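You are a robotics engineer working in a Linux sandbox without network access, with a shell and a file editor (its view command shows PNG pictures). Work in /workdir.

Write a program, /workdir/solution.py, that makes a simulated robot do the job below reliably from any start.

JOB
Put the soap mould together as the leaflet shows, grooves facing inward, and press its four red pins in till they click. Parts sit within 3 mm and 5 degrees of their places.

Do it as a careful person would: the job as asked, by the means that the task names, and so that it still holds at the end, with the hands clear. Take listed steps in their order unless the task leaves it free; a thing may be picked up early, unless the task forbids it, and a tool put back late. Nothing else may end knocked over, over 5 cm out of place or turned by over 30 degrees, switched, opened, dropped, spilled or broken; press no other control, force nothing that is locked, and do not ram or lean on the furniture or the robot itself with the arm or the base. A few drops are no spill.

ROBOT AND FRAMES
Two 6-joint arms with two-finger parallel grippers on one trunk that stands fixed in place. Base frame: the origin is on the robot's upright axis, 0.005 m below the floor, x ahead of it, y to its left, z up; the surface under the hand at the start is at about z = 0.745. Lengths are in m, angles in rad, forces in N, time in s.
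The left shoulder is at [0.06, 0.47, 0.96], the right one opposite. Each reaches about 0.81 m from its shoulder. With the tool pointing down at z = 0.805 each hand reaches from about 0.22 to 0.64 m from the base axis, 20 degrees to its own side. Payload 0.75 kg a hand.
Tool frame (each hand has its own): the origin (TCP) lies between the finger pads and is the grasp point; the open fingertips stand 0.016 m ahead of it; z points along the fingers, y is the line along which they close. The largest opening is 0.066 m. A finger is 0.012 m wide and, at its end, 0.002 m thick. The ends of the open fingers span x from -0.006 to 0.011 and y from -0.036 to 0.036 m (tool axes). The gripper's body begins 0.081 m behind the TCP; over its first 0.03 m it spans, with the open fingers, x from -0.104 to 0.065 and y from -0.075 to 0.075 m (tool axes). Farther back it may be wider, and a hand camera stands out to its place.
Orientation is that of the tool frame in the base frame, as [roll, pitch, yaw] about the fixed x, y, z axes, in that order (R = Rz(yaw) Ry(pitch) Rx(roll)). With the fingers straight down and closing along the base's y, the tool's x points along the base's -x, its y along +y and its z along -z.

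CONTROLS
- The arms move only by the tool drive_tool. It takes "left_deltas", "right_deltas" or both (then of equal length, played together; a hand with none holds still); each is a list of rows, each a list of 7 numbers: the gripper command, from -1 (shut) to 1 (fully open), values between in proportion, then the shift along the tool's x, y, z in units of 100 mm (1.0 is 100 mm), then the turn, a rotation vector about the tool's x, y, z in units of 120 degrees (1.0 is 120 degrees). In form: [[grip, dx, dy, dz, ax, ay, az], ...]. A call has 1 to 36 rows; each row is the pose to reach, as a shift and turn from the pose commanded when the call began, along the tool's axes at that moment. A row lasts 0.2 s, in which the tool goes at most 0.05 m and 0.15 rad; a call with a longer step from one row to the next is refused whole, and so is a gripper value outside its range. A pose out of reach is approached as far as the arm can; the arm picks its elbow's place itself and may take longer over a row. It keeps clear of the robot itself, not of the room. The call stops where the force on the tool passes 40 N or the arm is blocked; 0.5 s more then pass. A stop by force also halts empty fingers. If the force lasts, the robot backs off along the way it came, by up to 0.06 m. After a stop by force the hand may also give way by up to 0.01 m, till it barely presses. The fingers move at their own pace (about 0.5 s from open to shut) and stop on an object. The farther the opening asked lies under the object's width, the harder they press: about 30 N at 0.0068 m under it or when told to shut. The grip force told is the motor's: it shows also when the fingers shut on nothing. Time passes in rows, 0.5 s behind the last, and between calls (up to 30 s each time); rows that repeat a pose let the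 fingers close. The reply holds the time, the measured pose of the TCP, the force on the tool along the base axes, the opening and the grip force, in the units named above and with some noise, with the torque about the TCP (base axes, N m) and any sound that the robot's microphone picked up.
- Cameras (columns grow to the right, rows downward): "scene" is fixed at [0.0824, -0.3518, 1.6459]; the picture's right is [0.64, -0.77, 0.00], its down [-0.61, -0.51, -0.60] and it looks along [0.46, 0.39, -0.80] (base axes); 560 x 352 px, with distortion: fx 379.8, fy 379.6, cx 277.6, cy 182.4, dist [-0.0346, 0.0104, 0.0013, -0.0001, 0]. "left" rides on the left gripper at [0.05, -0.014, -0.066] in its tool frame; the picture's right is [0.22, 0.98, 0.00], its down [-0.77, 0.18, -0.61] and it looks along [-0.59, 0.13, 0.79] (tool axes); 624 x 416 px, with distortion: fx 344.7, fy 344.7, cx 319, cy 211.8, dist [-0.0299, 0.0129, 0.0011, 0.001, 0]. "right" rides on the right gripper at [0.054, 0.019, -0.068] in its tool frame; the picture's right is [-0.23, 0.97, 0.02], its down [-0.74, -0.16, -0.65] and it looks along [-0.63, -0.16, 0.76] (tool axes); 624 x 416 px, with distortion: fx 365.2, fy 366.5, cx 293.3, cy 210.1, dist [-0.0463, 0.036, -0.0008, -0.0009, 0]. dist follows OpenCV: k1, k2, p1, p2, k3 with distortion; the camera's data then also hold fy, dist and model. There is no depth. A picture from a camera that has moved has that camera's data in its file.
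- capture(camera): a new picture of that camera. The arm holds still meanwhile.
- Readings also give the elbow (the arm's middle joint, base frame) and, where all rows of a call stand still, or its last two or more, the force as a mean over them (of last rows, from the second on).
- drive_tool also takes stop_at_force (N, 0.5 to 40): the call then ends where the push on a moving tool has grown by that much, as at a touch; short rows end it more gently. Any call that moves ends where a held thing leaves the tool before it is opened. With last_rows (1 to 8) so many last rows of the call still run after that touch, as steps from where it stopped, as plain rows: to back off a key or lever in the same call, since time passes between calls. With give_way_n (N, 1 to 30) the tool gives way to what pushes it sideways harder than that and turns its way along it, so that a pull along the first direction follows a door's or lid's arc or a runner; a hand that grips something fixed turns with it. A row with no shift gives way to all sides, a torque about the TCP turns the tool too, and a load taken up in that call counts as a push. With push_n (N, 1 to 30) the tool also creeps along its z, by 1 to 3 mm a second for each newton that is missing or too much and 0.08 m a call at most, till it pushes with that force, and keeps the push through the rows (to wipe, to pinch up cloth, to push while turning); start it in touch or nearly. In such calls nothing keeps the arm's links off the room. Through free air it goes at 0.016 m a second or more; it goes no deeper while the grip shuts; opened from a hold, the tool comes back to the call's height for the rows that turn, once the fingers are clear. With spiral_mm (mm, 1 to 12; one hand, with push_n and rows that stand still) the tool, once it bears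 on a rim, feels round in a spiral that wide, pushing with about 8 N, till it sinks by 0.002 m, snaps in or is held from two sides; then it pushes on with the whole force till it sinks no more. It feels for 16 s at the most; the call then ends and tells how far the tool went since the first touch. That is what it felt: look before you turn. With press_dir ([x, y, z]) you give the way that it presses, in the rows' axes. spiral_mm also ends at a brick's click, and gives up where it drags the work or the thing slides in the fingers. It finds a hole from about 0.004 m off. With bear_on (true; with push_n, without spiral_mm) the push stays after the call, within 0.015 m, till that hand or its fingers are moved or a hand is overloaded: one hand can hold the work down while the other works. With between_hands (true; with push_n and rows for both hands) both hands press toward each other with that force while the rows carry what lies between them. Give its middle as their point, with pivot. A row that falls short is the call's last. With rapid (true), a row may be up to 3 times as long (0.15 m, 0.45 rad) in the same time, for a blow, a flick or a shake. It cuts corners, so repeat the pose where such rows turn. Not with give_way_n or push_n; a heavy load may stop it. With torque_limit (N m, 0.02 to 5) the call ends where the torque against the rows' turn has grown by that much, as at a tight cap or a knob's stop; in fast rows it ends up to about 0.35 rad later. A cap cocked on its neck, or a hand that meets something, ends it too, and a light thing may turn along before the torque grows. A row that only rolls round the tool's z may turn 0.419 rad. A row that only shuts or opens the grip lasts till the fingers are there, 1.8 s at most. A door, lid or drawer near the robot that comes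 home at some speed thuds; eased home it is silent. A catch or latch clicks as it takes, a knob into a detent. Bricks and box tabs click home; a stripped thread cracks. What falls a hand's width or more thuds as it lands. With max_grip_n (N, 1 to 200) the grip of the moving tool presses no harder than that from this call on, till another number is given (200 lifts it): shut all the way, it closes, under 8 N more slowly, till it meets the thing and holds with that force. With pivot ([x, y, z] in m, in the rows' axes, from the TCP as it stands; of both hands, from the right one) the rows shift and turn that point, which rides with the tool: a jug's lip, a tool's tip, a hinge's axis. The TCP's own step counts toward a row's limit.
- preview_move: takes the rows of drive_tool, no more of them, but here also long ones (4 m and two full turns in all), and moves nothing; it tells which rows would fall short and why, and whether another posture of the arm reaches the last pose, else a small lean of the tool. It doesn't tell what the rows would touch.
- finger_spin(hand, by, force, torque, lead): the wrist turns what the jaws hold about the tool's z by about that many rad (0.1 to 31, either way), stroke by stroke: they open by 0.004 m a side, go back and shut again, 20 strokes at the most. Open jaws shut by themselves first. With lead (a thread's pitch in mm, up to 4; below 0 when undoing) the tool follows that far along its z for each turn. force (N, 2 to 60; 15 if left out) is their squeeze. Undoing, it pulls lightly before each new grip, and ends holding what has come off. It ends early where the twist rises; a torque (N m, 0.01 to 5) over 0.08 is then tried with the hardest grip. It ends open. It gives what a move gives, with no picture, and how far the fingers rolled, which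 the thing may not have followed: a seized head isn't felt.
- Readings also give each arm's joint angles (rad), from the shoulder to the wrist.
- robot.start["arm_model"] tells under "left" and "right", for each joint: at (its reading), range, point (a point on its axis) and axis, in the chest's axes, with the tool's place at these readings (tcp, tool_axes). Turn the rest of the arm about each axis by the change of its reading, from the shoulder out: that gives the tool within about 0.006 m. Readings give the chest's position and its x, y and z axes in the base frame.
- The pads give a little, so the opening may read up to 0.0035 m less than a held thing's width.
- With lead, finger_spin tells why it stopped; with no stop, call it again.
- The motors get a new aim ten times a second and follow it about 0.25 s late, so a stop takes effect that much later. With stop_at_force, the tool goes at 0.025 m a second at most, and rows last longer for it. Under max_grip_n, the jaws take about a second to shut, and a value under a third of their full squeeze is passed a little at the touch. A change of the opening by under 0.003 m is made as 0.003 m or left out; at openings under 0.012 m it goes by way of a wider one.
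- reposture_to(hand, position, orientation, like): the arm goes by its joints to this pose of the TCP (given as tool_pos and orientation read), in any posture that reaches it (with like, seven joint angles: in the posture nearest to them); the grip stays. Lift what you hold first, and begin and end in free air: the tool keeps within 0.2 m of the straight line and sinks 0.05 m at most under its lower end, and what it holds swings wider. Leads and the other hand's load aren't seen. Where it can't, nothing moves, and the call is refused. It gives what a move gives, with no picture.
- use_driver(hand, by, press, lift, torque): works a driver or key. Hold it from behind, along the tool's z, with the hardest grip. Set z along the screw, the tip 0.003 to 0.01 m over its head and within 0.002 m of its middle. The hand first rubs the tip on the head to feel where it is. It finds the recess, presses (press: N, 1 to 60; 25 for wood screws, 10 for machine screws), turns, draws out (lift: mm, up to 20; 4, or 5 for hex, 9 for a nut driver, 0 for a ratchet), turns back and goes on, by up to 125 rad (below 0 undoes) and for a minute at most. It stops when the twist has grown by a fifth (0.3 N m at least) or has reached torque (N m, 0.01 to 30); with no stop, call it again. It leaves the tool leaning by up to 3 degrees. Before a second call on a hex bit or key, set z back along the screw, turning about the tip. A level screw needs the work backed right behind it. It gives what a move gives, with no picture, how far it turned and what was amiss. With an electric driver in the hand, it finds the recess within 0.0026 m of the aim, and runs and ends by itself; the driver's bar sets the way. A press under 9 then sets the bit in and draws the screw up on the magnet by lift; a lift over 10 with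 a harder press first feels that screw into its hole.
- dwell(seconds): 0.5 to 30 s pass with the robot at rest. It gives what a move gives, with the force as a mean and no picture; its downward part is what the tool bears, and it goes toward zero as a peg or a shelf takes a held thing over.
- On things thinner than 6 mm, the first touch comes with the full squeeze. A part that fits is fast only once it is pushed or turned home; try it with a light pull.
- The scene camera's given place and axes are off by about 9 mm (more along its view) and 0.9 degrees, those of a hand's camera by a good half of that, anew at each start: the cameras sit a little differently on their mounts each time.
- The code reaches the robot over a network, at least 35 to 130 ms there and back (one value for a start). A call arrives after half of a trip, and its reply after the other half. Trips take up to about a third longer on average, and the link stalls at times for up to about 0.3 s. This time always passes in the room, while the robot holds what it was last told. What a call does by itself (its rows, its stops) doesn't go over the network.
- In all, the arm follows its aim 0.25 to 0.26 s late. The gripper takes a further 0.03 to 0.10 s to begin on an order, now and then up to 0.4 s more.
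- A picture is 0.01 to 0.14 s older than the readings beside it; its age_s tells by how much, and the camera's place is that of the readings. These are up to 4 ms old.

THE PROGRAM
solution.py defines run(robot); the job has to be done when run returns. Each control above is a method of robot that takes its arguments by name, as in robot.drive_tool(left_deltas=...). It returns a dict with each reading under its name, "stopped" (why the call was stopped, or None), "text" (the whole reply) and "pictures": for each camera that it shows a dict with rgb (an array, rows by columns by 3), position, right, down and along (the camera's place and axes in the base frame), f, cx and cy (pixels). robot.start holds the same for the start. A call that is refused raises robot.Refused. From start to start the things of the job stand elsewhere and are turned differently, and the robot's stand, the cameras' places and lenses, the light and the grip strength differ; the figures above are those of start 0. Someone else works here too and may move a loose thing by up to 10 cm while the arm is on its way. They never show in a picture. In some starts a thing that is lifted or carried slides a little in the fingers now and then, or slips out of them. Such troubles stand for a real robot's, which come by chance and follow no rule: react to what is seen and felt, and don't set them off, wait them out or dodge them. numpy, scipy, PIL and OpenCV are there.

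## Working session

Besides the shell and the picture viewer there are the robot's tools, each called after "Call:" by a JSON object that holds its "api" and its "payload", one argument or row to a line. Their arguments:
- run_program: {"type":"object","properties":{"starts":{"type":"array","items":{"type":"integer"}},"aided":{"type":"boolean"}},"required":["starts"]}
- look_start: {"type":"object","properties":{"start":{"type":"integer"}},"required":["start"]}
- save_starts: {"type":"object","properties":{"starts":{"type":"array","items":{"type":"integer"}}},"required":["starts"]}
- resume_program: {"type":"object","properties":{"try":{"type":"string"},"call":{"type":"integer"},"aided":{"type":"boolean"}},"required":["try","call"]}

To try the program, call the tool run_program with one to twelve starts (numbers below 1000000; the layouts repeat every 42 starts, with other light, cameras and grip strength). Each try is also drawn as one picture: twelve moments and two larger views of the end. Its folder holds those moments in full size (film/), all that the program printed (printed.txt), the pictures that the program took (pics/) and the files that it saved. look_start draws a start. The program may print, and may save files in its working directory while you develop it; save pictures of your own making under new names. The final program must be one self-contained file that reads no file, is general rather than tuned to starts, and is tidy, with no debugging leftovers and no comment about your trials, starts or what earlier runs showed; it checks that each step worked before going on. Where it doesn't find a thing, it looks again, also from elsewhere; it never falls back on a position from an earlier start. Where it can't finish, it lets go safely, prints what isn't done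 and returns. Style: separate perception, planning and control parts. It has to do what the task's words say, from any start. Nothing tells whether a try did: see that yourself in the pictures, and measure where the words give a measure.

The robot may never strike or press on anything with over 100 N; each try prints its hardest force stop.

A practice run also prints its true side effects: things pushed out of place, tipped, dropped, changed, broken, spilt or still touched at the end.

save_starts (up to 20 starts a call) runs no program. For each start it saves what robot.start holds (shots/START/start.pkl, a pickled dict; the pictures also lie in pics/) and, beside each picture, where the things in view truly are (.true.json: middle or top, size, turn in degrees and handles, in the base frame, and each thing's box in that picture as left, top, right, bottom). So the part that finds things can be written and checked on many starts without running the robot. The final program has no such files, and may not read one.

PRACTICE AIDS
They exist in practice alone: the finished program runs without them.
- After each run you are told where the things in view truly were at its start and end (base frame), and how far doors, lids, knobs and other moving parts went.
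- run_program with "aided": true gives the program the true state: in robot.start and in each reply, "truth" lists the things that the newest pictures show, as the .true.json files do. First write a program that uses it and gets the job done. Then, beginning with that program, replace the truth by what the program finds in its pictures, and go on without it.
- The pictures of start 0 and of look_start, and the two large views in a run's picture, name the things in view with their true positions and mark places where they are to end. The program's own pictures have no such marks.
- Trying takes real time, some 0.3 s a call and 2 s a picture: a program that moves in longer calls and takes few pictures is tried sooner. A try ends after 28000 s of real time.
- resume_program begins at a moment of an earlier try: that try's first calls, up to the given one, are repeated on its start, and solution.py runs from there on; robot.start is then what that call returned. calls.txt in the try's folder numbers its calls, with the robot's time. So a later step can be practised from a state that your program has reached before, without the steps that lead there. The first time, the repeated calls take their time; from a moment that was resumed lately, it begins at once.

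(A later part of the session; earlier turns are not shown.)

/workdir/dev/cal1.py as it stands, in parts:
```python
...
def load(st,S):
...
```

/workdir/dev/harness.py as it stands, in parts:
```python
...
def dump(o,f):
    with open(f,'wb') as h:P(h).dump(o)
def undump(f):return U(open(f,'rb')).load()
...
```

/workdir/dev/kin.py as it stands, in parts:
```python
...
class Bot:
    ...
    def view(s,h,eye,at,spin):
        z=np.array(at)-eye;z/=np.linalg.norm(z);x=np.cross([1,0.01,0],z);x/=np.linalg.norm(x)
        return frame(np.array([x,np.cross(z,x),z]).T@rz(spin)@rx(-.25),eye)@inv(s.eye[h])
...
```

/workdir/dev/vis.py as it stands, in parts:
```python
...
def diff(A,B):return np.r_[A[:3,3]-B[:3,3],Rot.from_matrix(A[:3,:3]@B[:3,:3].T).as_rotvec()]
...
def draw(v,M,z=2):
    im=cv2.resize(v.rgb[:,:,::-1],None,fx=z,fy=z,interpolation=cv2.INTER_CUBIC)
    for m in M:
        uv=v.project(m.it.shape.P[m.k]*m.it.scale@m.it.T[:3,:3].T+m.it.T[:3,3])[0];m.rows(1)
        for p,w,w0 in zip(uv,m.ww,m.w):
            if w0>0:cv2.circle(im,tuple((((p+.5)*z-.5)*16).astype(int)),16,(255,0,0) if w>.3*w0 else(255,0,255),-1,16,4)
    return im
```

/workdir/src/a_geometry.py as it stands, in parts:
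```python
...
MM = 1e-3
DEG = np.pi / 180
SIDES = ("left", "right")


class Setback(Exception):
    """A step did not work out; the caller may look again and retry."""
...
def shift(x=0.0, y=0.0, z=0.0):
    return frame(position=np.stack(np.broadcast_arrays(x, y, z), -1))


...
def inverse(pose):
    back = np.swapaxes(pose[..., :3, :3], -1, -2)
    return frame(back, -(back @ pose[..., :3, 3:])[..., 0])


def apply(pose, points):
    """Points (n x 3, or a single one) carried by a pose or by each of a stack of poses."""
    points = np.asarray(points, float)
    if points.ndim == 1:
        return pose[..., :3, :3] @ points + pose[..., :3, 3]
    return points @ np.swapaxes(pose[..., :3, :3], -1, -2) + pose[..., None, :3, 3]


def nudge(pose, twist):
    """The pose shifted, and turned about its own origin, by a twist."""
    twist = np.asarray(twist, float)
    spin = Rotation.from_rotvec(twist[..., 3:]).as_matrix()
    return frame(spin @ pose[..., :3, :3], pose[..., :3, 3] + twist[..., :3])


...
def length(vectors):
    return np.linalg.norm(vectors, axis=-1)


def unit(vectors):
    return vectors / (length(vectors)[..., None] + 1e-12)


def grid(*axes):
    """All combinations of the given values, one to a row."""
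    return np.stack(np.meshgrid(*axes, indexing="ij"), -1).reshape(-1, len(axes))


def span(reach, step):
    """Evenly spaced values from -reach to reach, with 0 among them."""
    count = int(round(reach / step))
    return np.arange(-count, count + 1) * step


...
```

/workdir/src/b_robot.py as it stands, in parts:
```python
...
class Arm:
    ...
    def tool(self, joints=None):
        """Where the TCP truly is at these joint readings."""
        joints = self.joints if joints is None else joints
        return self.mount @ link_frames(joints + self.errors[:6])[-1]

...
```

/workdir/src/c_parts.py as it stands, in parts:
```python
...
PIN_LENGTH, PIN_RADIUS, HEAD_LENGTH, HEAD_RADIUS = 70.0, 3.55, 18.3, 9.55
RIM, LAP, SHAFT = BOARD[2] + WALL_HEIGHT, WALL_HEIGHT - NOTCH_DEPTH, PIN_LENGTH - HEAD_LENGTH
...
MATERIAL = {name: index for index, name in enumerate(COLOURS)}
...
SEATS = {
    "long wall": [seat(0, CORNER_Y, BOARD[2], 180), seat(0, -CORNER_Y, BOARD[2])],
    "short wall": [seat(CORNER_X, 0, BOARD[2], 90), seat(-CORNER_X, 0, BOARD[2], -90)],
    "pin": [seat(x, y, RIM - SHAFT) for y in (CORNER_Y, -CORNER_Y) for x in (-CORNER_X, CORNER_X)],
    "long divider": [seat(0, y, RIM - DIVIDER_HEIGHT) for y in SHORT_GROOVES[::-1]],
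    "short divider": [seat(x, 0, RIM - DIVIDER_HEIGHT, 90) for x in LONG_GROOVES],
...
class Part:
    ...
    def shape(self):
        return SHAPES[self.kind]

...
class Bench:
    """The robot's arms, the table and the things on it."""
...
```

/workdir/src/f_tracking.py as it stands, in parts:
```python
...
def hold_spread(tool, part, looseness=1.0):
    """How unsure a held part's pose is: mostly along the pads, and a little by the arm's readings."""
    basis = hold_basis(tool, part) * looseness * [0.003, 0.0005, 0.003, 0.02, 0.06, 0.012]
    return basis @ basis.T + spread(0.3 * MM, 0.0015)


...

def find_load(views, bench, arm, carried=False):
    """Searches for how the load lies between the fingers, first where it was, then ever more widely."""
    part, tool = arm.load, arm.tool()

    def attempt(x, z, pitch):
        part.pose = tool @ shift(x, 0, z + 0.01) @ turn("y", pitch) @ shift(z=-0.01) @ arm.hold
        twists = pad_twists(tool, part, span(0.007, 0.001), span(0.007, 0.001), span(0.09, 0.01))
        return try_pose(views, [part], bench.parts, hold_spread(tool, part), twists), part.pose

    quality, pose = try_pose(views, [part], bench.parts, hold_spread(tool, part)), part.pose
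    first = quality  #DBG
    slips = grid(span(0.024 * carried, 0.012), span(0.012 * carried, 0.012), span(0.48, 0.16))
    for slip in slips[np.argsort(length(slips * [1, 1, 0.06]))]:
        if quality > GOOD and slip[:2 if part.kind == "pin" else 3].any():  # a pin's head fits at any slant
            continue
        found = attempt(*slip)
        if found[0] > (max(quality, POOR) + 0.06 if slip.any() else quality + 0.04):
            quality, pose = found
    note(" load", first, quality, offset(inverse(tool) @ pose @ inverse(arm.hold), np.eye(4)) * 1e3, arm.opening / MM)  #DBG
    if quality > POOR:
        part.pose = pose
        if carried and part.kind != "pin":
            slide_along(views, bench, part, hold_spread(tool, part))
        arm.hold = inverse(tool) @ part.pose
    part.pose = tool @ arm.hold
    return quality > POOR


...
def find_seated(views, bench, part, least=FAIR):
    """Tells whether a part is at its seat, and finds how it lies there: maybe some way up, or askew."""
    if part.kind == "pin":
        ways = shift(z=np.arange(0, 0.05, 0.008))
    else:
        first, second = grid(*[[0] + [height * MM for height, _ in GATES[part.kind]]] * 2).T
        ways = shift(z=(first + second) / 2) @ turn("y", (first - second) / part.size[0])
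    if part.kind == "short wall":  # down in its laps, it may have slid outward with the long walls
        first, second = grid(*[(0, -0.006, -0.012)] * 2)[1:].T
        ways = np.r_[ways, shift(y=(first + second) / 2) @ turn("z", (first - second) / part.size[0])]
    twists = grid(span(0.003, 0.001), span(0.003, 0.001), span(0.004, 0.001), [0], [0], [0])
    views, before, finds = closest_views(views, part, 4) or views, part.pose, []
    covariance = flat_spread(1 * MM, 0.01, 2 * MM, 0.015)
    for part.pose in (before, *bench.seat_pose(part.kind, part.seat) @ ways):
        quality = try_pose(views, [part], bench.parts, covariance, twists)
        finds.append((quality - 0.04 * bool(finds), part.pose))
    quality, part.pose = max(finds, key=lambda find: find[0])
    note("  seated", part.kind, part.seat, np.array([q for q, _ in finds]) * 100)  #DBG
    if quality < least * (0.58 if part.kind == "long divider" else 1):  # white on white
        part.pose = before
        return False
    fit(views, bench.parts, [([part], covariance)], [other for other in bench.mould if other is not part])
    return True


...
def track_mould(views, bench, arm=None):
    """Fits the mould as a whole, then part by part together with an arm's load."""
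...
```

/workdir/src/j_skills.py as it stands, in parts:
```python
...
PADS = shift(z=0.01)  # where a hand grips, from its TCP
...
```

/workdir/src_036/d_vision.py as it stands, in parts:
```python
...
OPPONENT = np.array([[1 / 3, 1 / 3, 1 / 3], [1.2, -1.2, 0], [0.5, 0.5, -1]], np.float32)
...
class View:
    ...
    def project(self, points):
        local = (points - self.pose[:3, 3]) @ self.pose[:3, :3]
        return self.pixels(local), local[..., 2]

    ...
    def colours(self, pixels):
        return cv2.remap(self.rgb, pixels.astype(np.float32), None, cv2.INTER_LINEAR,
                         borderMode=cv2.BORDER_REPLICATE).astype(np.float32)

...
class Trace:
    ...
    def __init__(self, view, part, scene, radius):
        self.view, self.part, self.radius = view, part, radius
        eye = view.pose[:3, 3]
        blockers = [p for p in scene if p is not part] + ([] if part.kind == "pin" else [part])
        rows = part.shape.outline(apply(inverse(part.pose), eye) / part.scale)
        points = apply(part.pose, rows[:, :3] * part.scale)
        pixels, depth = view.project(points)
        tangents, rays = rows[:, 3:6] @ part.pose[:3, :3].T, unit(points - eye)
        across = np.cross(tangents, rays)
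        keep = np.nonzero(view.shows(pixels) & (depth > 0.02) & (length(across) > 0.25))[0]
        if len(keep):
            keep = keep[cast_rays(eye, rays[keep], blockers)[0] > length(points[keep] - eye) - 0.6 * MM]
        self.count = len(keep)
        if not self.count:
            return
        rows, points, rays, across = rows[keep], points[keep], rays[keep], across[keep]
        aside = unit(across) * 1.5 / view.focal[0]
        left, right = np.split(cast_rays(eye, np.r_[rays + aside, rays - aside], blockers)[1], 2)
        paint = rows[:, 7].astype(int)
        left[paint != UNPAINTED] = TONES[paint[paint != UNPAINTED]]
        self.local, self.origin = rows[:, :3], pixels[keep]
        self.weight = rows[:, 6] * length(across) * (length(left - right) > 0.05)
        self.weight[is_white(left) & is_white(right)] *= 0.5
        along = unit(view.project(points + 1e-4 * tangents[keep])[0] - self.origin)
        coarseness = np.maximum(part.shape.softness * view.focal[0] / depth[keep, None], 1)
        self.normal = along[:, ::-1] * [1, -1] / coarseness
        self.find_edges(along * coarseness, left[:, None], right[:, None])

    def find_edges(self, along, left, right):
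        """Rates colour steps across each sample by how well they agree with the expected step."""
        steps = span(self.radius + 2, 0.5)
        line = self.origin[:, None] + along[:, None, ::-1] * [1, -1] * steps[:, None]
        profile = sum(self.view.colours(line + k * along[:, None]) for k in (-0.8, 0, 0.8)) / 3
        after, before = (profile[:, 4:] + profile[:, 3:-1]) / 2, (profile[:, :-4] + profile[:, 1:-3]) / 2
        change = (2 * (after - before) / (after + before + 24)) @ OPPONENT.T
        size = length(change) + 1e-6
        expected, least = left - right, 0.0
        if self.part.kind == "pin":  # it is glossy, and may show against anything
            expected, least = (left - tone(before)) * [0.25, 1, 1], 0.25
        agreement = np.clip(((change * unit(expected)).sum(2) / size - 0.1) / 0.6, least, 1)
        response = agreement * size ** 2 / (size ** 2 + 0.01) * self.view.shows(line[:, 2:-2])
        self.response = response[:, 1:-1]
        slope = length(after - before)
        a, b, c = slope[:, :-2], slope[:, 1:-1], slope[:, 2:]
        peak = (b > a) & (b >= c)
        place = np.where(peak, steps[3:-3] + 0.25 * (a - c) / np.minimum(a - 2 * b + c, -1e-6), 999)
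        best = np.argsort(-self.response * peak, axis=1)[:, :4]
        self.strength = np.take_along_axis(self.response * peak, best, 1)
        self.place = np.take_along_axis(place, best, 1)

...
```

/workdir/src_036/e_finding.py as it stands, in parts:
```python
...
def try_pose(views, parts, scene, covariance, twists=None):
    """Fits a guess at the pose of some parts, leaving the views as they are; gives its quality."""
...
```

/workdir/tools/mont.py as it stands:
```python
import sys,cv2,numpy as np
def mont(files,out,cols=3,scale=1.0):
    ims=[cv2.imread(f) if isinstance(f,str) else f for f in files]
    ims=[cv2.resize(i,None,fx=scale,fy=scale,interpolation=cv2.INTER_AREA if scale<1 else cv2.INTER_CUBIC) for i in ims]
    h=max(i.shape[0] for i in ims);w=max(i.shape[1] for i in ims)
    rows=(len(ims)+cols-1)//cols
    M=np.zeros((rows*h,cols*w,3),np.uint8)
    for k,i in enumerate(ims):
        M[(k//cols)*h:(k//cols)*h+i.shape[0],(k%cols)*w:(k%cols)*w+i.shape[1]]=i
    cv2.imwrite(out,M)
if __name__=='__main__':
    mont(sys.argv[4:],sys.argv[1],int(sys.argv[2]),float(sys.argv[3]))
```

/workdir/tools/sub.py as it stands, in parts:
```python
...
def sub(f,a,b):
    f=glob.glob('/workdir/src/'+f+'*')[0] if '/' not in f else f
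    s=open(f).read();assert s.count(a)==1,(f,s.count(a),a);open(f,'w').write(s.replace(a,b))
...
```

View /workdir/tmp/a.png

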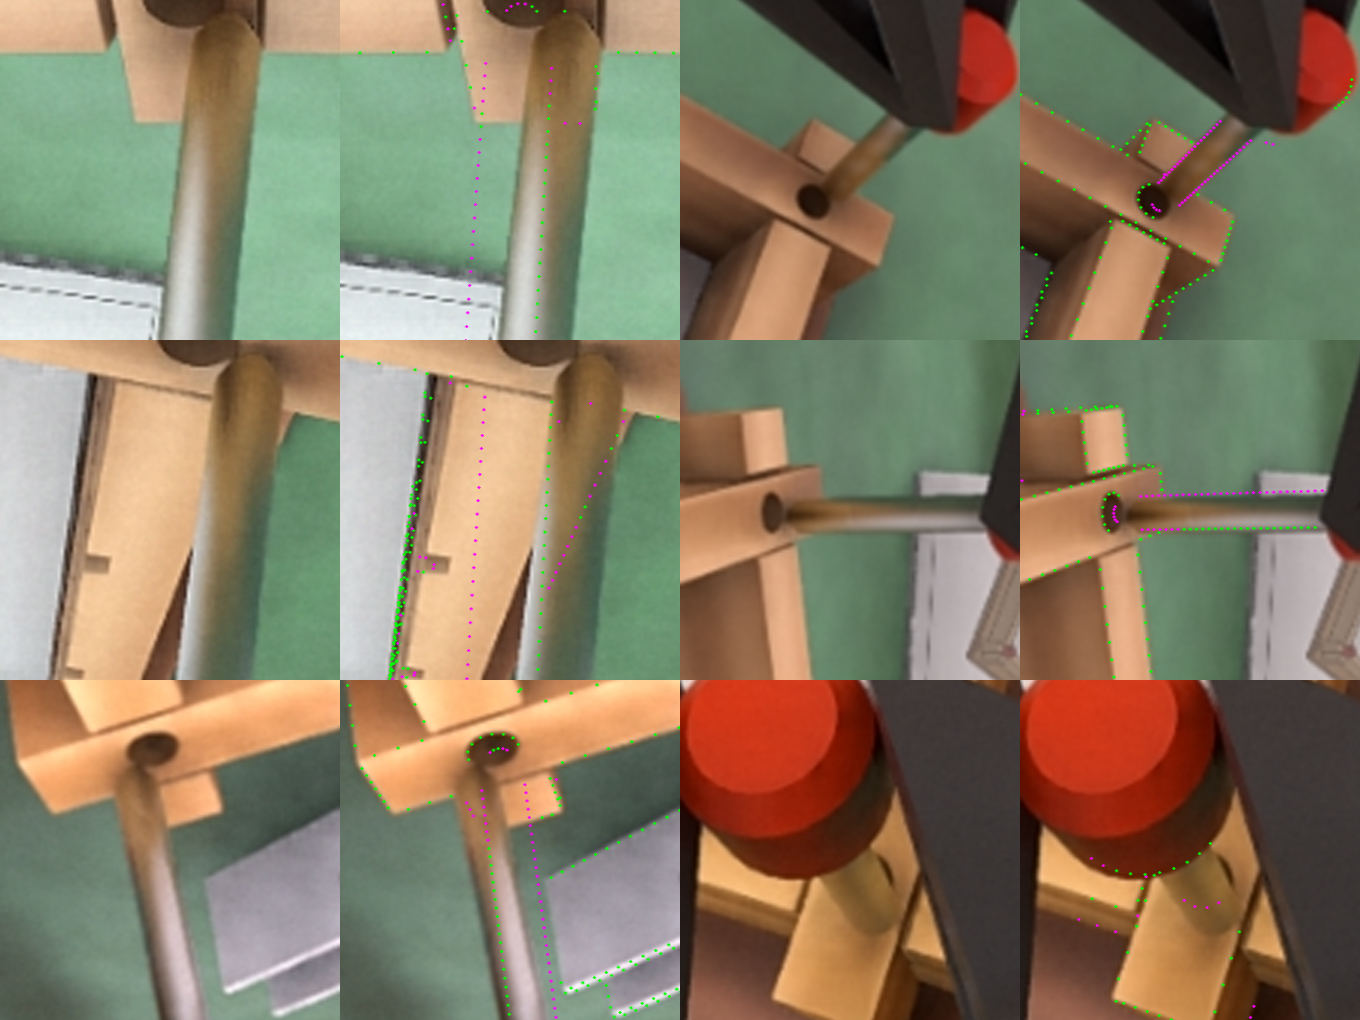

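```bash
cd /workdir && export OPENBLAS_NUM_THREADS=1 && cat dev/harness.py | head -90 && cat tools/sub.py && python - <<'E'
import pickle
P=pickle.load(open('tmp/pins.pkl','rb'))
print(len(P),sum(len(c['calls']) for c in P))
from collections import Counter
print(Counter(c['g'] for c in P))
for c in P:
    if c['caught']:print(c['d'],c['g'],c['side'],c['caught'],c['calls'])
E
```

```text
import numpy as np,cv2,pickle,os,sys,time,json,glob,traceback,io
G=None;LOG=None;STATE={'call':0,'time':0,'truth':None}
def fmt(x):
    if isinstance(x,(float,np.floating)):return f'{x:.3f}'
    if isinstance(x,np.ndarray):return '['+' '.join(f'{v:.1f}' for v in x.ravel())+']'
    return str(x)
def note(*a):
    s=f"{STATE['call']:4d} {STATE['time']:6.1f} "+' '.join(fmt(x) for x in a)
    if LOG:LOG.write(s+'\n');LOG.flush()
    else:print(s)
def draw(view,parts,scene=None,zoom=1,mask=False):
    im=cv2.resize(view.rgb[:,:,::-1],None,fx=zoom,fy=zoom,interpolation=cv2.INTER_CUBIC).copy()
    for t in G['trace_all']([view],parts,scene or parts,3):
        w=t.match(1.)[1]
        for p,a,b in zip(t.origin,w,t.weight):
            if b>0:cv2.circle(im,(int((p[0]+.5)*zoom*16-8),int((p[1]+.5)*zoom*16-8)),14,(0,255,0) if a>.3*b else(255,0,255),-1,16,4)
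    if mask:cv2.drawContours(im,[c*zoom for c in cv2.findContours(view.hidden,cv2.RETR_LIST,1)[0]],-1,(0,255,255))
    return im
class P(pickle.Pickler):
    def persistent_id(s,o):
        if isinstance(o,Recorder):return 'robot'
        if isinstance(o,type) and o.__module__==G['__name__'] and G.get(o.__name__) is o:return o.__name__
class U(pickle.Unpickler):
    def persistent_load(s,n):return STATE.get('robot') if n=='robot' else G[n]
def dump(o,f):
    with open(f,'wb') as h:P(h).dump(o)
def undump(f):return U(open(f,'rb')).load()
def checkpoint(job,name):
    if LOG:note('CHECKPOINT',name);dump(job,f"ck_{STATE['call']:04d}_{name.replace(' ','_')}.pkl")
def keep(name,*o):
    if LOG:dump(o,f"k_{STATE['call']:04d}_{name.replace(' ','_')}.pkl")
class Recorder:
    def __init__(s,robot):s.robot=robot;s.start=robot.start;s.Refused=robot.Refused;s.f=open('rec.pkl','wb');s.put('start',{},robot.start)
    def put(s,n,kw,r):
        r=dict(r);r['pictures']={c:{k:v for k,v in p.items() if k!='rgb'} for c,p in r.get('pictures',{}).items()}
        pickle.dump((STATE['call'],n,kw,r),s.f);s.f.flush()
    def __getattr__(s,n):
        def call(**kw):
            try:r=getattr(s.robot,n)(**kw)
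            except Exception as e:note('REFUSED',e);raise
            STATE['call']+=1;STATE['time']=r.get('time',STATE['time']);STATE['truth']=r.get('truth');s.put(n,kw,r)
            if n!='capture':
                ex=[l for l in r['text'].split('\n') if not l.startswith(('time','left_','right_','chest')) and 'joints allow' not in l and 'so far' not in l]
                if ex or r['stopped']:note('TEXT',r['stopped'],ex)
            return r
        return call
STOP=99
def main(robot,g,run,resume=None,action=None,stop=99):
    global G,LOG,STOP
    STOP=int(stop)
    G=g;LOG=open('notes.txt','w');t=time.process_time();t0=time.time()
    if resume:STATE['call']=int(os.path.basename(resume).split('_')[1])
    R=STATE['robot']=Recorder(robot)
    try:
        if resume:
            note('RESUME',resume);job=undump(resume)
            if action:exec(compile(open(action).read(),action,'exec'),G);G['act'](job)
            else:job.work()
        elif action:exec(compile(open(action).read(),action,'exec'),G);G['act'](G['Job'](R))
        else:run(R)
    except Exception:note('CRASH',traceback.format_exc());print(traceback.format_exc()[-600:])
    finally:note('END cpu',time.process_time()-t,'real',time.time()-t0)
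def records(d):
    f=open(d+'/rec.pkl','rb');out=[]
    try:
        while 1:out.append(pickle.load(f))
    except EOFError:return out
def gdesc(part,g):
    P=g.poses;tip=P[:3,3]+.016*P[:3,2]
    if part.kind=='pin':return f"h{tip[2]*1e3:.0f} a{np.degrees(np.arccos(-P[2,2])):.0f}{'u' if P[2,0]>0 else 'd'}"
    return f"x{tip[0]*1e3:.0f} z{tip[2]*1e3:.0f} t{np.degrees(np.arctan2(-P[0,2],-P[2,2])):.0f}{'u' if P[2,0]>0 else 'd'}"+(' flat' if abs(P[2,1])>.5 else '')
def rdesc(s):return f"{s.cost:.1f} {s.part.kind} {s.action} {s.arm.side[0].upper()} "+(str(s.target) if s.action=='fit' else fmt(s.target[:3,3]*1e3) if s.action=='put down' else gdesc(s.part,s.target))+(' at '+fmt(s.part.middle[:2]*1e3) if s.action=='pick' else '')
import glob
def sub(f,a,b):
    f=glob.glob('/workdir/src/'+f+'*')[0] if '/' not in f else f
    s=open(f).read();assert s.count(a)==1,(f,s.count(a),a);open(f,'w').write(s.replace(a,b))
def between(f,a,b,new):
    f=glob.glob('/workdir/src/'+f+'*')[0] if '/' not in f else f
    s=open(f).read();i=s.index(a);j=s.index(b,i+1) if b else len(s);open(f,'w').write(s[:i]+new+s[j:])
88 503
Counter({'a60d': 23, 'a60u': 18, 'a48d': 13, 'a48u': 7, 'a54d': 6, 'a40u': 6, 'a0dH': 4, 'a54u': 3, 'a25dH': 3, 'a40d': 3, 'a25uH': 1, 'a25d': 1})
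runs/036_start20 a60u L 1 [449, 453, 459, 464, 469, 475, 481]
runs/036_start21 a54u L 1 [527, 531, 538, 543, 548, 554, 563, 567]
runs/036_start26 a48d R 1 [583, 587, 594, 602, 608, 614, 621]
runs/036_start26 a40u R 7 [669, 673, 680, 689, 694, 700, 706, 711, 718, 726, 731, 738, 748, 753, 759, 768, 773, 780, 791, 796, 804, 810]
runs/036_start26 a40u R 7 [820, 824, 830, 836, 841, 848, 860, 865, 872, 879, 884, 891, 902, 907, 914, 929, 934, 940, 949, 954, 961, 972]
runs/036_start28 a48u R 2 [681, 685, 691, 697, 702, 708, 714, 719, 725, 735, 739]
runs/038_start146 a60u R 6 [368, 372, 378, 384, 389, 396, 406, 411, 418, 426, 431, 438, 442, 447, 454, 462, 467, 473, 478, 483, 489, 495, 499]
runs/038_start147 a60d R 1 [470, 474, 480, 484, 489, 496, 506, 510]
runs/038_start148 a60d R 2 [508, 512, 518, 525, 531, 537, 543, 549, 555, 563]
runs/038_start148 a48d L 1 [625, 629, 636, 645, 650, 657, 664, 669]
runs/038_start149 a0dH R 1 [583, 587, 593, 600, 606, 613, 618]
runs/038_start152 a40d R 1 [683, 687, 694, 699, 705, 712, 716]
runs/038_start153 a60d R 1 [379, 383, 390, 398, 403, 409, 414]
runs/038_start155 a54u L 1 [327, 331, 338, 345, 350, 358, 368]
runs/038_start156 a48d L 7 [482, 486, 493, 500, 505, 512, 517, 522, 529, 540, 545, 552, 562, 567, 574, 584, 590, 597, 606, 611, 617, 621]
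runs/038_start156 a48d L 5 [633, 637, 644, 648, 653, 659, 666, 671, 678, 683, 688, 695, 702, 707, 714, 719, 724, 731, 740, 744]
runs/038_start156 a60d L 1 [922, 926, 932, 936, 941, 948, 956]
```

```bash
cd /workdir && export OPENBLAS_NUM_THREADS=1 && cat > dev/pinshow.py <<'E'
# pinshow.py run:call ... : whole views with the held pin's fit
exec(open('/workdir/dev/load.py').read())
ims=[]
for a in sys.argv[1:]:
    d,c=a.split(':');views,part,parts=undump(glob.glob(f'runs/{d}/k_{int(c):04d}_*')[0])[:3]
    for v in views:ims.append(draw(v,[part],parts,1,True))
mont(ims,'/workdir/tmp/a.png',2,1.0)
E
python dev/pinshow.py 038_start156:482 036_start26:669 038_start146:372
```

```text
(no output)
```

View /workdir/tmp/a.png

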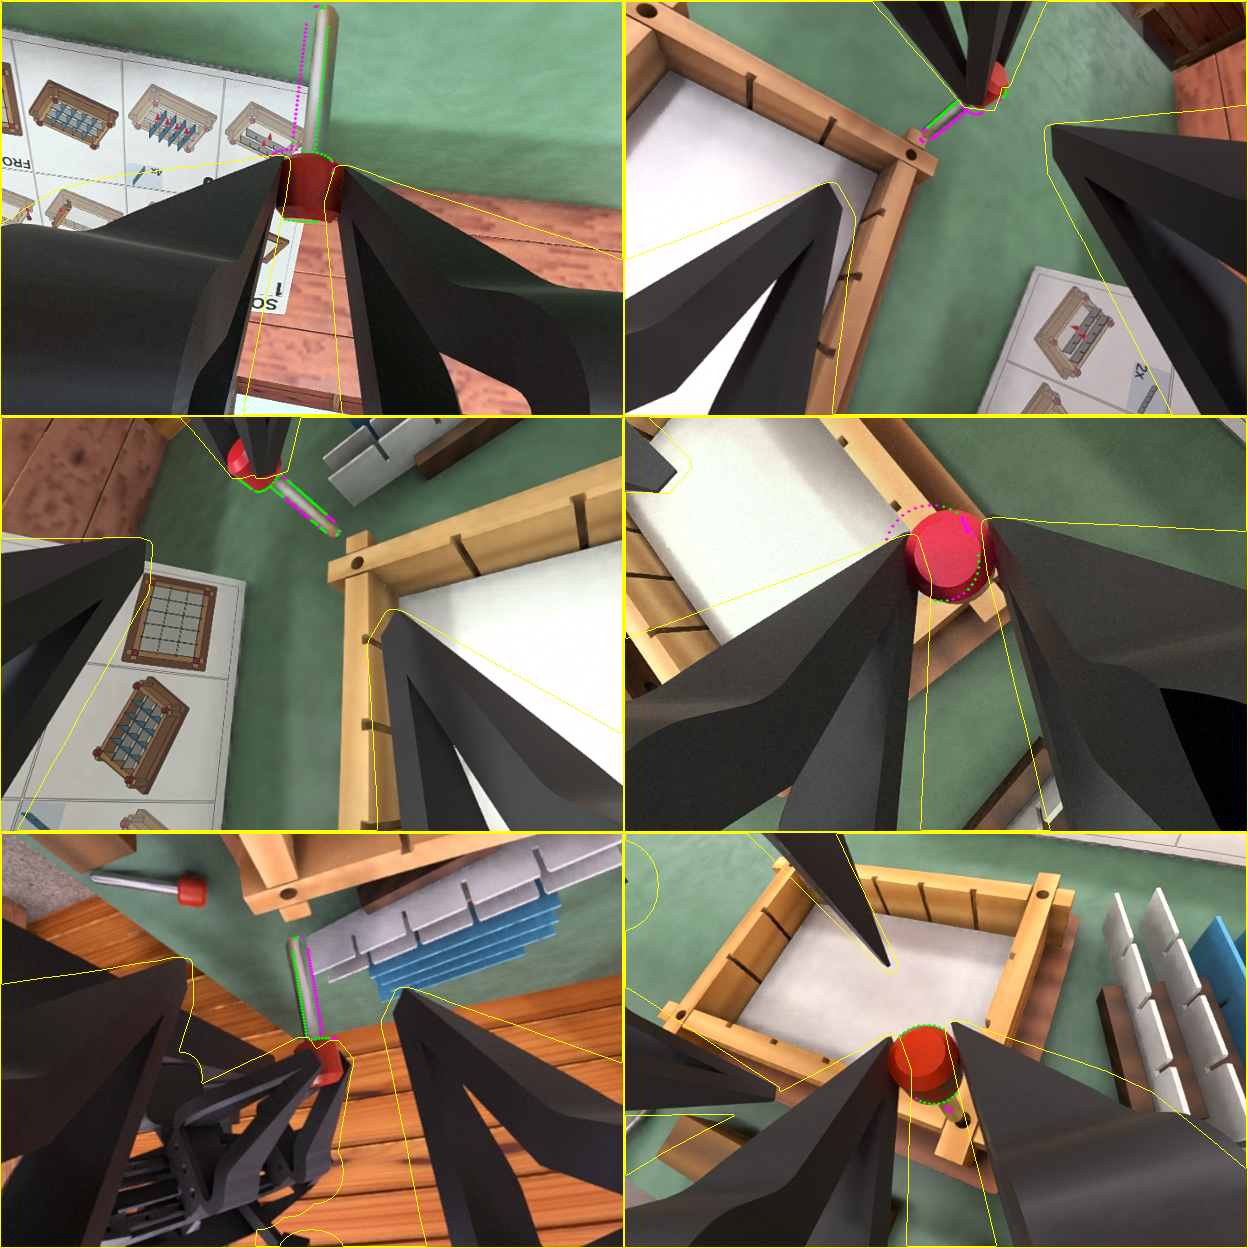

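```bash
cd /workdir && export OPENBLAS_NUM_THREADS=1 && cat > dev/pinreplay.py <<'E'
# pinreplay.py tag half [perturb]: replays the pin watches with the present code
exec(open('/workdir/dev/load.py').read())
cv2.setNumThreads(1)
tag,half=sys.argv[1],int(sys.argv[2]);pert=len(sys.argv)>3 and sys.argv[3]=='p'
P=pickle.load(open('tmp/pins.pkl','rb'));out={};Q=[]
def note(*a):
    if a[0]==' load':Q.append(a[2])
for n,c in list(enumerate(P))[half::2]:
    hold=None;rng=np.random.default_rng(n)
    for k in c['calls'][:8]:
        views,part,parts=undump(glob.glob(f"{c['d']}/k_{k:04d}_watch*")[0])[:3]
        arms=[v.arm for v in views];arm=arms[c['side']=='R']
        b=Bench(arms,0.75);b.parts=parts;b.base=[p for p in parts if p.kind=='base'][0]
        old=inverse(b.base.pose)@part.pose
        first=hold is None
        if first:
            hold=arm.hold
            if pert:hold=nudge(PADS,rng.normal(0,1,6)*[.002,.0025,.002,.03,.06,.03])@inverse(PADS)@hold
        arm.hold=hold;part.pose=arm.tool()@hold
        for v in views:v.pose=v.reckoned
        t=time.time();found=find_load(views,b,arm,carried=first);t=time.time()-t
        track_mould(views,b,arm if found else None);hold=arm.hold
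        new=inverse(b.base.pose)@part.pose
        holes=np.array([s[:3,3] for s in SEATS['pin']])*part.scale;holes[:,2]=RIM*MM*part.scale
        h=holes[length(holes-new[:3,3]).argmin()]
        out[n,k]=dict(d=c['d'],g=c['g'],q=Q[-1],diff=(new-old)[:3,3]/MM,tip=(new[:3,3]-h)/MM,hold=hold,t=t,pose=part.pose,vp=[v.pose for v in views],last=k==c['calls'][-1],caught=c['caught'],s=part.scale)
pickle.dump(out,open(f'tmp/pr_{tag}_{half}.pkl','wb'))
E
cat > dev/pinstat.py <<'E'
import pickle,sys,numpy as np
np.set_printoptions(linewidth=200,suppress=True,precision=2)
def L(t):
    o={}
    for h in (0,1):o.update(pickle.load(open(f'/workdir/tmp/pr_{t}_{h}.pkl','rb')))
    return dict(sorted(o.items()))
A=L(sys.argv[1]);v=list(A.values());n=np.linalg.norm
print('q',np.percentile([r['q'] for r in v],[0,1,5,25,50,75,100]),'time',np.percentile([r['t'] for r in v],[50,90,100]))
last=np.array([r['tip'] for r in v if r['last']]);print('inserted tip off hole',np.percentile(n(last[:,:2],axis=1),[50,75,90,97,100]),'z',np.percentile(last[:,2],[0,5,50,95,100]))
st=[]
for i in sorted({k[0] for k in A}):
    H=np.array([r['hold'][:3,3] for k,r in A.items() if k[0]==i][:3])*1e3;st+=list(n(np.diff(H,axis=0),axis=1))
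print('hold steps',np.percentile(st,[50,75,90,97,100]))
B=L(sys.argv[2]) if len(sys.argv)>2 else None;seen={}
for k,r in A.items():
    d=r['tip']-B[k]['tip'] if B else r['diff']
    if n(d[:2])>1.2 or abs(d[2])>1.5:seen.setdefault((r['d'][5:],r['g'],r['caught'],k[0]),[]).append(f"{k[1]}:{n(d[:2]):.1f}/{d[2]:.1f} q{r['q']:.2f}")
for k,x in seen.items():print(*k,x)
E
cat > tools/pr.sh <<'E'
export OPENBLAS_NUM_THREADS=1;cd /workdir
python dev/pinreplay.py $1 0 $2 & python dev/pinreplay.py $1 1 $2;wait
E
chmod +x tools/pr.sh; time tools/pr.sh old; python dev/pinstat.py old
```

```text
q [0.28 0.31 0.35 0.42 0.46 0.5  0.65] time [0.13 0.15 2.15]
inserted tip off hole [1.49 1.92 2.49 3.38 4.49] z [-6.42 -4.96 -2.87 -1.89 -1.3 ]
hold steps [0.65 1.12 1.76 3.12 4.79]
036_start21 a60u 0 5 ['385:2.9/0.3 q0.48', '389:3.3/0.2 q0.47', '396:4.1/1.3 q0.43', '405:5.0/0.5 q0.43']
036_start23 a60d 0 13 ['456:1.2/-0.0 q0.51']
036_start24 a48u 0 17 ['566:1.3/-1.0 q0.45']
036_start24 a60u 0 18 ['629:1.4/0.1 q0.40', '640:1.9/-0.2 q0.45', '650:1.7/-0.0 q0.42', '653:1.6/-0.0 q0.41']
036_start25 a25uH 0 22 ['498:2.6/-0.4 q0.43', '503:2.0/-0.2 q0.35', '506:1.6/-0.1 q0.38']
036_start26 a48u 0 25 ['518:1.5/0.6 q0.36', '522:2.4/1.1 q0.48', '528:1.9/1.3 q0.48']
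036_start26 a40u 7 27 ['694:3.9/-0.2 q0.53', '700:5.4/0.3 q0.49', '706:5.5/0.4 q0.49', '711:3.2/0.1 q0.53']
036_start28 a48u 2 34 ['681:1.8/-0.3 q0.57', '691:1.6/1.4 q0.43', '697:2.4/-0.3 q0.42', '702:4.5/0.2 q0.51', '708:5.4/0.3 q0.41', '714:3.9/-0.4 q0.48', '719:1.8/0.2 q0.56']
036_start28 a40u 0 36 ['885:7.9/5.3 q0.59']
038_start146 a60u 6 50 ['368:2.6/0.0 q0.47', '372:4.0/0.1 q0.43', '378:5.6/0.5 q0.43', '384:5.1/0.3 q0.42', '389:4.0/0.1 q0.42', '396:6.2/0.5 q0.42', '406:6.7/0.3 q0.44', '411:3.9/0.7 q0.43']
038_start148 a60d 0 58 ['463:5.1/0.1 q0.38']
038_start148 a60d 2 59 ['549:3.4/-0.2 q0.33']
038_start148 a60d 0 61 ['735:3.1/-0.4 q0.51']
038_start149 a60d 0 64 ['477:1.6/0.3 q0.45']
038_start149 a0dH 1 65 ['600:0.3/-2.4 q0.42']
038_start151 a60u 0 67 ['427:1.5/-0.1 q0.51', '434:3.2/-0.2 q0.53', '440:2.9/-0.1 q0.49']
038_start156 a48d 5 84 ['633:2.6/0.1 q0.44']
real	1m33.352s
user	2m53.262s
sys	0m0.967s
```

```bash
cd /workdir && export OPENBLAS_NUM_THREADS=1 && cp -r src src_038b && cat > tmp/t6.py <<'E'
# rectified strips along the shaft, to look at the edges' profile
exec(open('/workdir/dev/load.py').read())
P=pickle.load(open('tmp/pins.pkl','rb'));ims=[]
for c in P[::4]:
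    views,part,parts=undump(glob.glob(f"{c['d']}/k_{c['calls'][2]:04d}_watch*")[0])[:3]
    for v in views:
        eye=apply(inverse(part.pose),v.pose[:3,3]);f=unit(eye*[1,1,0]);a=np.cross([0,0,1],f)
        if length(eye[:2])<0.5*abs(eye[2]-.03):continue
        g=np.arange(-10,10.01,.2)[None,:,None]*a+np.arange(74,-8,-.2)[:,None,None]*np.array([0,0,1.])
        px=v.project(apply(part.pose,g.reshape(-1,3)*MM*part.scale))[0].reshape(g.shape[0],-1,2)
        im=np.uint8(v.colours(px))[:,:,::-1].copy()
        for x in(-3.55,3.55):im[::12,int(50+x*5+.5)]=(255,0,255)
        im[370,::4]=(255,0,255)
        ims.append(im)
mont(ims[:39],'/workdir/tmp/a.png',13,1.0)
E
python tmp/t6.py
```

```text
(no output)
```

View /workdir/tmp/a.png

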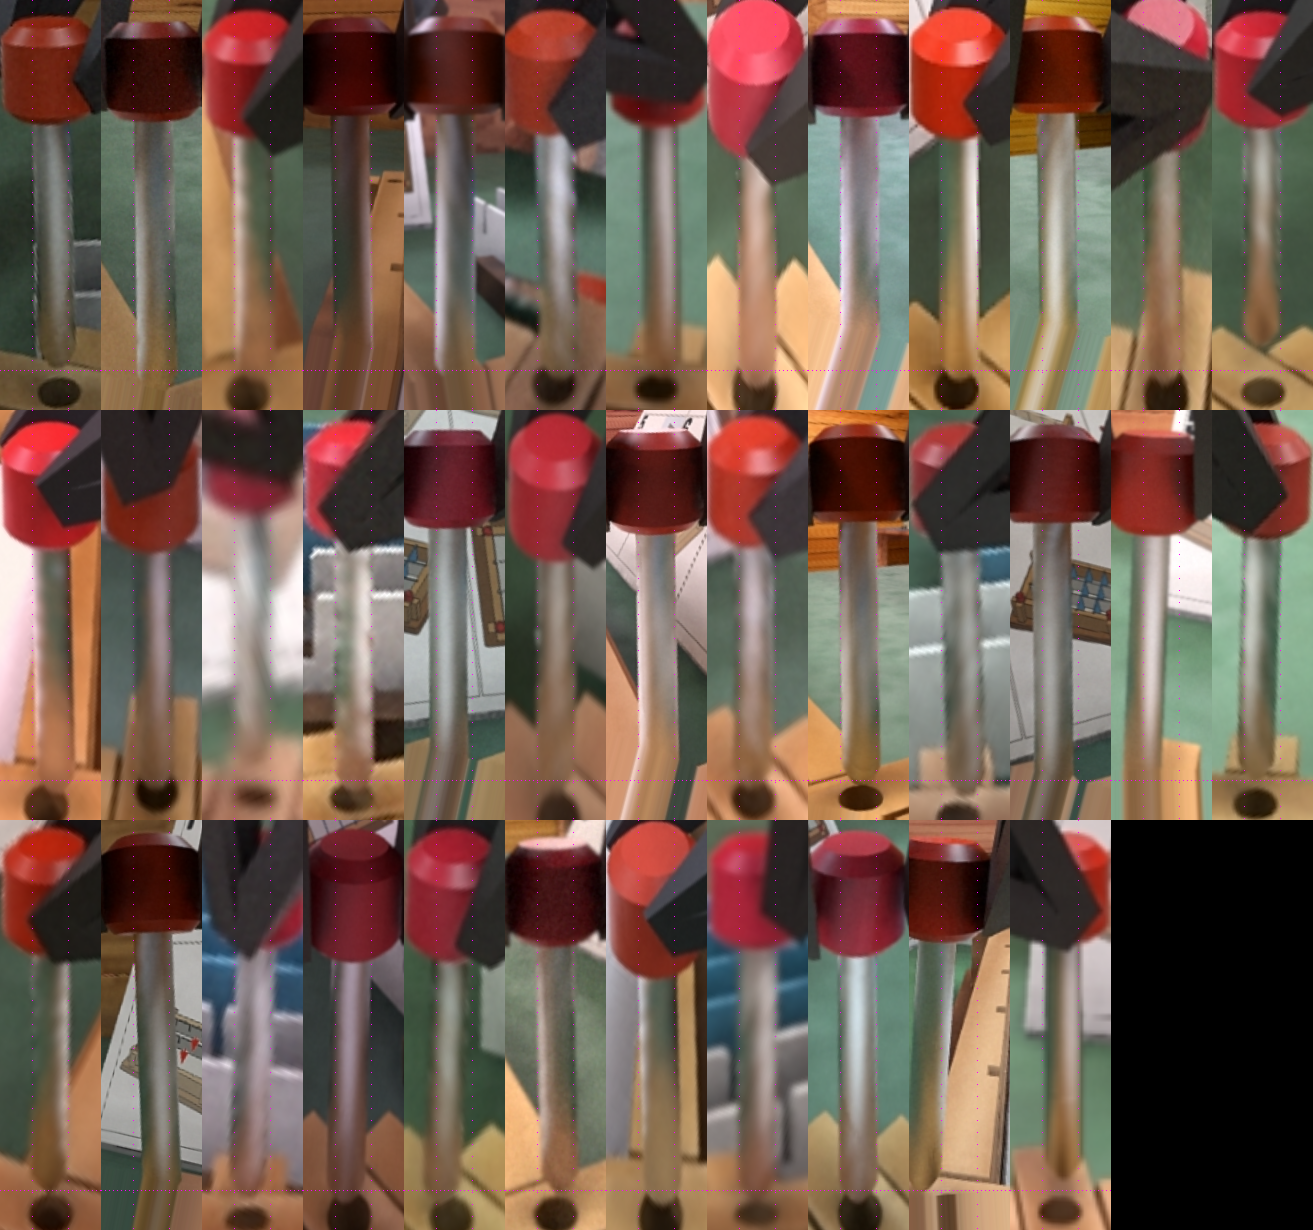

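```bash
cd /workdir && export OPENBLAS_NUM_THREADS=1 && cat > tmp/e.py <<'E'
exec(open('tools/sub.py').read())
sub('d_','''        coarseness = np.maximum(part.shape.softness * view.focal[0] / depth[keep, None], 1)
''','''        self.mirrors = paint[:, None] == MATERIAL["steel"]
        softness = part.shape.softness * np.where(self.mirrors, V("soft", 0.5), 1)
        coarseness = np.maximum(softness * view.focal[0] / depth[keep, None], 1)
''')
sub('d_','''        change = (2 * (after - before) / (after + before + 24)) @ OPPONENT.T
''','''        step = after - before
        if self.mirrors.any():  # the smooth shading of the steel is no edge
            step += self.mirrors[..., None] * V("hp", 1) * (V("gain", 0.5) * step - (1 + V("gain", 0.5)) * cv2.GaussianBlur(step, (0, 1), V("sig", 3)))
        change = (2 * step / (after + before + 24)) @ OPPONENT.T
''')
sub('d_','''* [0.25, 1, 1], 0.25
''','''* [0.25, 1, 1], np.where(self.mirrors, V("least", 1), 0.25)
''')
sub('d_','slope = length(after - before)','slope = length(step)')
sub('f_','''def find_load(''','''def swing_pin(views, bench, pin, covariance):
    """Swings a pin's point round its head to where both edges of the shaft show."""
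    swings = grid(*[span(V("sw", 0.14), 0.007)] * 2, [0]) @ pin.pose[:3, :3].T
    lever = pin.pose[:3, 2] * (HEAD_LENGTH / 2 - PIN_LENGTH) * MM
    return try_pose(views, [pin], bench.parts, covariance, np.c_[np.cross(swings, lever), swings])


def find_load(''')
sub('f_','''    quality, pose = try_pose(views, [part], bench.parts, hold_spread(tool, part)), part.pose
''','''    if carried and part.kind == "pin" and V("centre", 1):
        head = arm.hold @ shift(z=(PIN_LENGTH - HEAD_LENGTH / 2) * MM * part.scale)
        twist = np.r_[0, -head[1, 3], 0, np.cross([0, head[1, 2], 0], head[:3, 2])]
        arm.hold = nudge(head, twist) @ inverse(head) @ arm.hold
        part.pose = tool @ arm.hold
    quality, pose = try_pose(views, [part], bench.parts, hold_spread(tool, part)), part.pose
''')
sub('f_','''        if carried and part.kind != "pin":
            slide_along''','''        if part.kind == "pin":
            if V("swing", 1):
                swing_pin(views, bench, part, hold_spread(tool, part))
        elif carried:
            slide_along''')
sub('a_','''SIDES = ("left", "right")
''','''SIDES = ("left", "right")
import os
def V(k, d): return float(os.environ.get("V" + k, d))
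''')
E
python tmp/e.py; tools/pr.sh n1; python dev/pinstat.py n1 | cut -c1-200 | head -3;  tools/pr.sh n1p p; python dev/pinstat.py n1p n1| cut -c1-200
```

```text
q [0.37 0.38 0.41 0.47 0.49 0.52 0.66] time [0.16 0.18 2.55]
inserted tip off hole [1.32 1.96 2.64 3.32 3.81] z [-6.63 -4.89 -2.76 -1.51  1.69]
hold steps [0.52 0.73 1.19 1.94 2.27]
q [0.36 0.38 0.41 0.47 0.49 0.52 0.66] time [0.16 0.18 2.56]
inserted tip off hole [1.38 2.   2.68 3.59 4.23] z [-6.64 -4.89 -2.79 -1.5   1.55]
hold steps [0.54 0.76 1.48 2.21 3.06]
036_start22 a40u 0 10 ['532:1.3/-1.5 q0.40']
036_start23 a60u 0 14 ['520:1.4/-0.1 q0.54', '524:2.0/-0.2 q0.58', '530:3.5/-0.4 q0.52', '536:3.7/-0.2 q0.55']
036_start24 a48u 0 17 ['566:1.5/0.5 q0.48']
036_start24 a60u 0 18 ['640:3.5/-0.5 q0.52', '650:3.6/-0.1 q0.52', '653:3.3/-0.1 q0.51']
036_start24 a60u 0 19 ['831:4.0/0.5 q0.47', '835:4.0/0.2 q0.42', '842:1.6/1.0 q0.40']
036_start25 a60u 0 21 ['415:1.3/0.1 q0.48', '419:1.6/-0.0 q0.47']
036_start26 a48d 1 26 ['614:1.4/0.4 q0.40']
036_start28 a40u 0 36 ['885:1.4/-0.1 q0.63']
038_start149 a0dH 1 65 ['613:0.7/-1.5 q0.47']
038_start152 a54d 0 73 ['777:1.3/0.1 q0.47']
038_start155 a0dH 0 81 ['572:3.7/-1.0 q0.49', '583:1.4/-1.3 q0.55']
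038_start156 a48d 0 82 ['435:1.8/-0.2 q0.47']
```

```bash
cd /workdir && export OPENBLAS_NUM_THREADS=1 && cat > dev/strips.py <<'E'
# strips.py tag start step [frame]: rectified strips along the fitted shaft
exec(open('/workdir/dev/load.py').read())
P=pickle.load(open('tmp/pins.pkl','rb'));ims=[];R={}
for h in (0,1):R.update(pickle.load(open(f'tmp/pr_{sys.argv[1]}_{h}.pkl','rb')))
for n,c in list(enumerate(P))[int(sys.argv[2])::int(sys.argv[3])]:
    k=c['calls'][int(sys.argv[4]) if len(sys.argv)>4 else 1]
    views,part,parts=undump(glob.glob(f"{c['d']}/k_{k:04d}_watch*")[0])[:3];part.pose=R[n,k]['pose']
    for v,p in zip(views,R[n,k]['vp']):
        v.pose=p
        eye=apply(inverse(part.pose),v.pose[:3,3]);f=unit(eye*[1,1,0]);a=np.cross([0,0,1],f)
        g=np.arange(-10,10.01,.25)[None,:,None]*a+np.arange(74,-8,-.25)[:,None,None]*np.array([0,0,1.])
        px=v.project(apply(part.pose,g.reshape(-1,3)*MM*part.scale))[0].reshape(g.shape[0],-1,2)
        im=np.uint8(v.colours(px))[:,:,::-1].copy()
        for x in(-3.55,3.55):im[100:296:4,int(40+x*4+.5)]=(255,0,255)
        im[296,::2]=(255,0,255)
        cv2.putText(im,f"{n}{c['g'][3:4]}{'O' if v is views[c['side']=='R'] else 'W'}",(2,322),0,.5,(0,255,255))
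        ims.append(im)
mont(ims[:64],'/workdir/tmp/a.png',16,1.0)
E
python dev/strips.py n1 0 3; sed -n '/^def plan_watch/,/^def plan_look/p' src/g_*.py
```

```text
def plan_watch(bench, arm, others, part=None):
    """A posture from which to measure best where a part is; by default, the other hand's load.

    The other arm will take the given postures; the first of them is the one that matters most.
    """
    holder, lens = bench.other(arm), View(arm.picture, [arm], arm)
    part = part or Part(holder.load.kind, holder.tool(others[0]) @ holder.hold, holder.load.scale)
    scene = [other for other in bench.resting if other is not part]
    rows = part.shape.outline(np.array([1.0, 0, 1]))
    rows = rows[np.linspace(0, len(rows) - 1, 36).astype(int)]
    points, tangents = apply(part.pose, rows[:, :3] * part.scale), rows[:, 3:6] @ part.pose[:3, :3].T
    postures = viewpoints(arm, part.middle, (0.15, 0.19, 0.24, 0.3, 0.38), (15, 30, 42, 54, 64, 73))
    cameras = arm.camera(postures)
    local, rays = apply(inverse(cameras), points), cameras[:, None, :3, 3] - points
    pixels, directions, distances = lens.pixels(local), unit(rays), length(rays)
    shows = np.all([lens.shows(pixels + step) for step in grid((-12, 12), (-12, 12))], 0)
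    for centre, radius in zip(*holder.balls(others[0])):
        along = np.clip((directions * (centre - points)).sum(-1), 0, distances)
        shows &= length(points + along[..., None] * directions - centre) > 1.15 * radius
    for k, point in enumerate(points):
        shows[:, k] &= cast_rays(point, directions[:, k], scene)[0] > distances[:, k]
    normals = np.cross(tangents, directions) * (shows / (0.002 * distances))[..., None]
    slopes = np.einsum("nka,kai->nki", normals, levers(points, part.pose[:3, 3]))
    prior = hold_spread(holder.tool(others[0]), part)
    covariance = np.linalg.inv(slopes.swapaxes(1, 2) @ slopes + np.linalg.inv(prior))
    marks = levers(apply(part.pose, part.marks[:-1]), part.pose[:3, 3]) * [[1], [1], [0.6]]
    variance = np.einsum("mai,nij,maj->nm", marks, covariance, marks, optimize=True)
    sight = directions.mean(1)
    grazing = np.maximum(0.5 - np.abs(sight @ part.pose[:3, 1]), 0) * (part.kind != "pin")
    grazing += 1.5 * np.maximum(0.42 - sight[:, 2], 0)  # against the room's edges
    grazing += 3 * np.maximum(0.62 - sight[:, 2], 0) * (part.kind == "long divider")  # white on white
    cost = np.sqrt(variance.max(1)) / MM + grazing - 0.4 * shows.mean(1)
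    cost += 0.025 * travel(arm.joints, postures)
    if bench.setbacks:  # from another side than before
        cost += np.maximum(0.6 - length(sight - unit(arm.lookout - part.middle)), 0)
    posture = first_free(bench, arm, postures[np.argsort(cost + 2 * bench.whim(len(cost)))], others)
    k = np.argmin(length(postures - posture)); note(" watcher", np.sqrt(variance[k].max()) / MM, shows[k].mean(), rays[k].mean(0) @ part.pose[:3, :3] / MM)  #DBG
    return posture


def plan_calibration(bench, arm, count):
    """Postures that show the base and together tell most about the arm's errors, in a handy order."""
    middle = bench.base.middle
    postures = viewpoints(arm, middle, (0.2, 0.27, 0.36), (0, 15, 30, 45))
    centres, radii = arm.balls(postures)
    safe = (centres[..., 2] - radii).min(1) > bench.table + 0.11
    safe &= (apply(inverse(bench.base.pose), centres)[..., 1] + radii).max(1) < 0.1
    postures = postures[safe & (np.abs(postures[:, 3]) < 1.6)]
    postures = postures[rooms(bench, arm, postures).min(1) > 0.05]
    errors, cameras = arm.errors, arm.camera(postures)
    changed = [motion @ cameras for motion in (*shift(*0.03 * np.eye(3)), turn("z", 0.03))]
    changed.append(frame(cameras[:, :3, :3], middle + 1.03 * (cameras[:, :3, 3] - middle)))
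    for change in np.diag(ERROR_SPREAD):
        arm.set_errors(errors + change)
        changed.append(arm.camera(postures))
    arm.set_errors(errors)
    slopes = [offset(poses, cameras) / np.repeat(CAMERA_SLACK, 3) for poses in changed]
    gains = np.einsum("ink,jnk,n->nij", slopes, slopes, 0.25 / length(cameras[:, :3, 3] - middle))
    known, chosen = np.eye(len(slopes)), []
    for _ in range(count):
        worth = np.linalg.slogdet(known + gains)[1]
        worth[chosen] = -np.inf
        chosen.append(worth.argmax())
        known += gains[chosen[-1]]
    chosen.sort(key=lambda k: postures[k, 5])
    trip = [postures[chosen.pop(0)]]
    while chosen:
        trip.append(postures[chosen.pop(travel(trip[-1], postures[chosen]).argmin())])
    return trip
```

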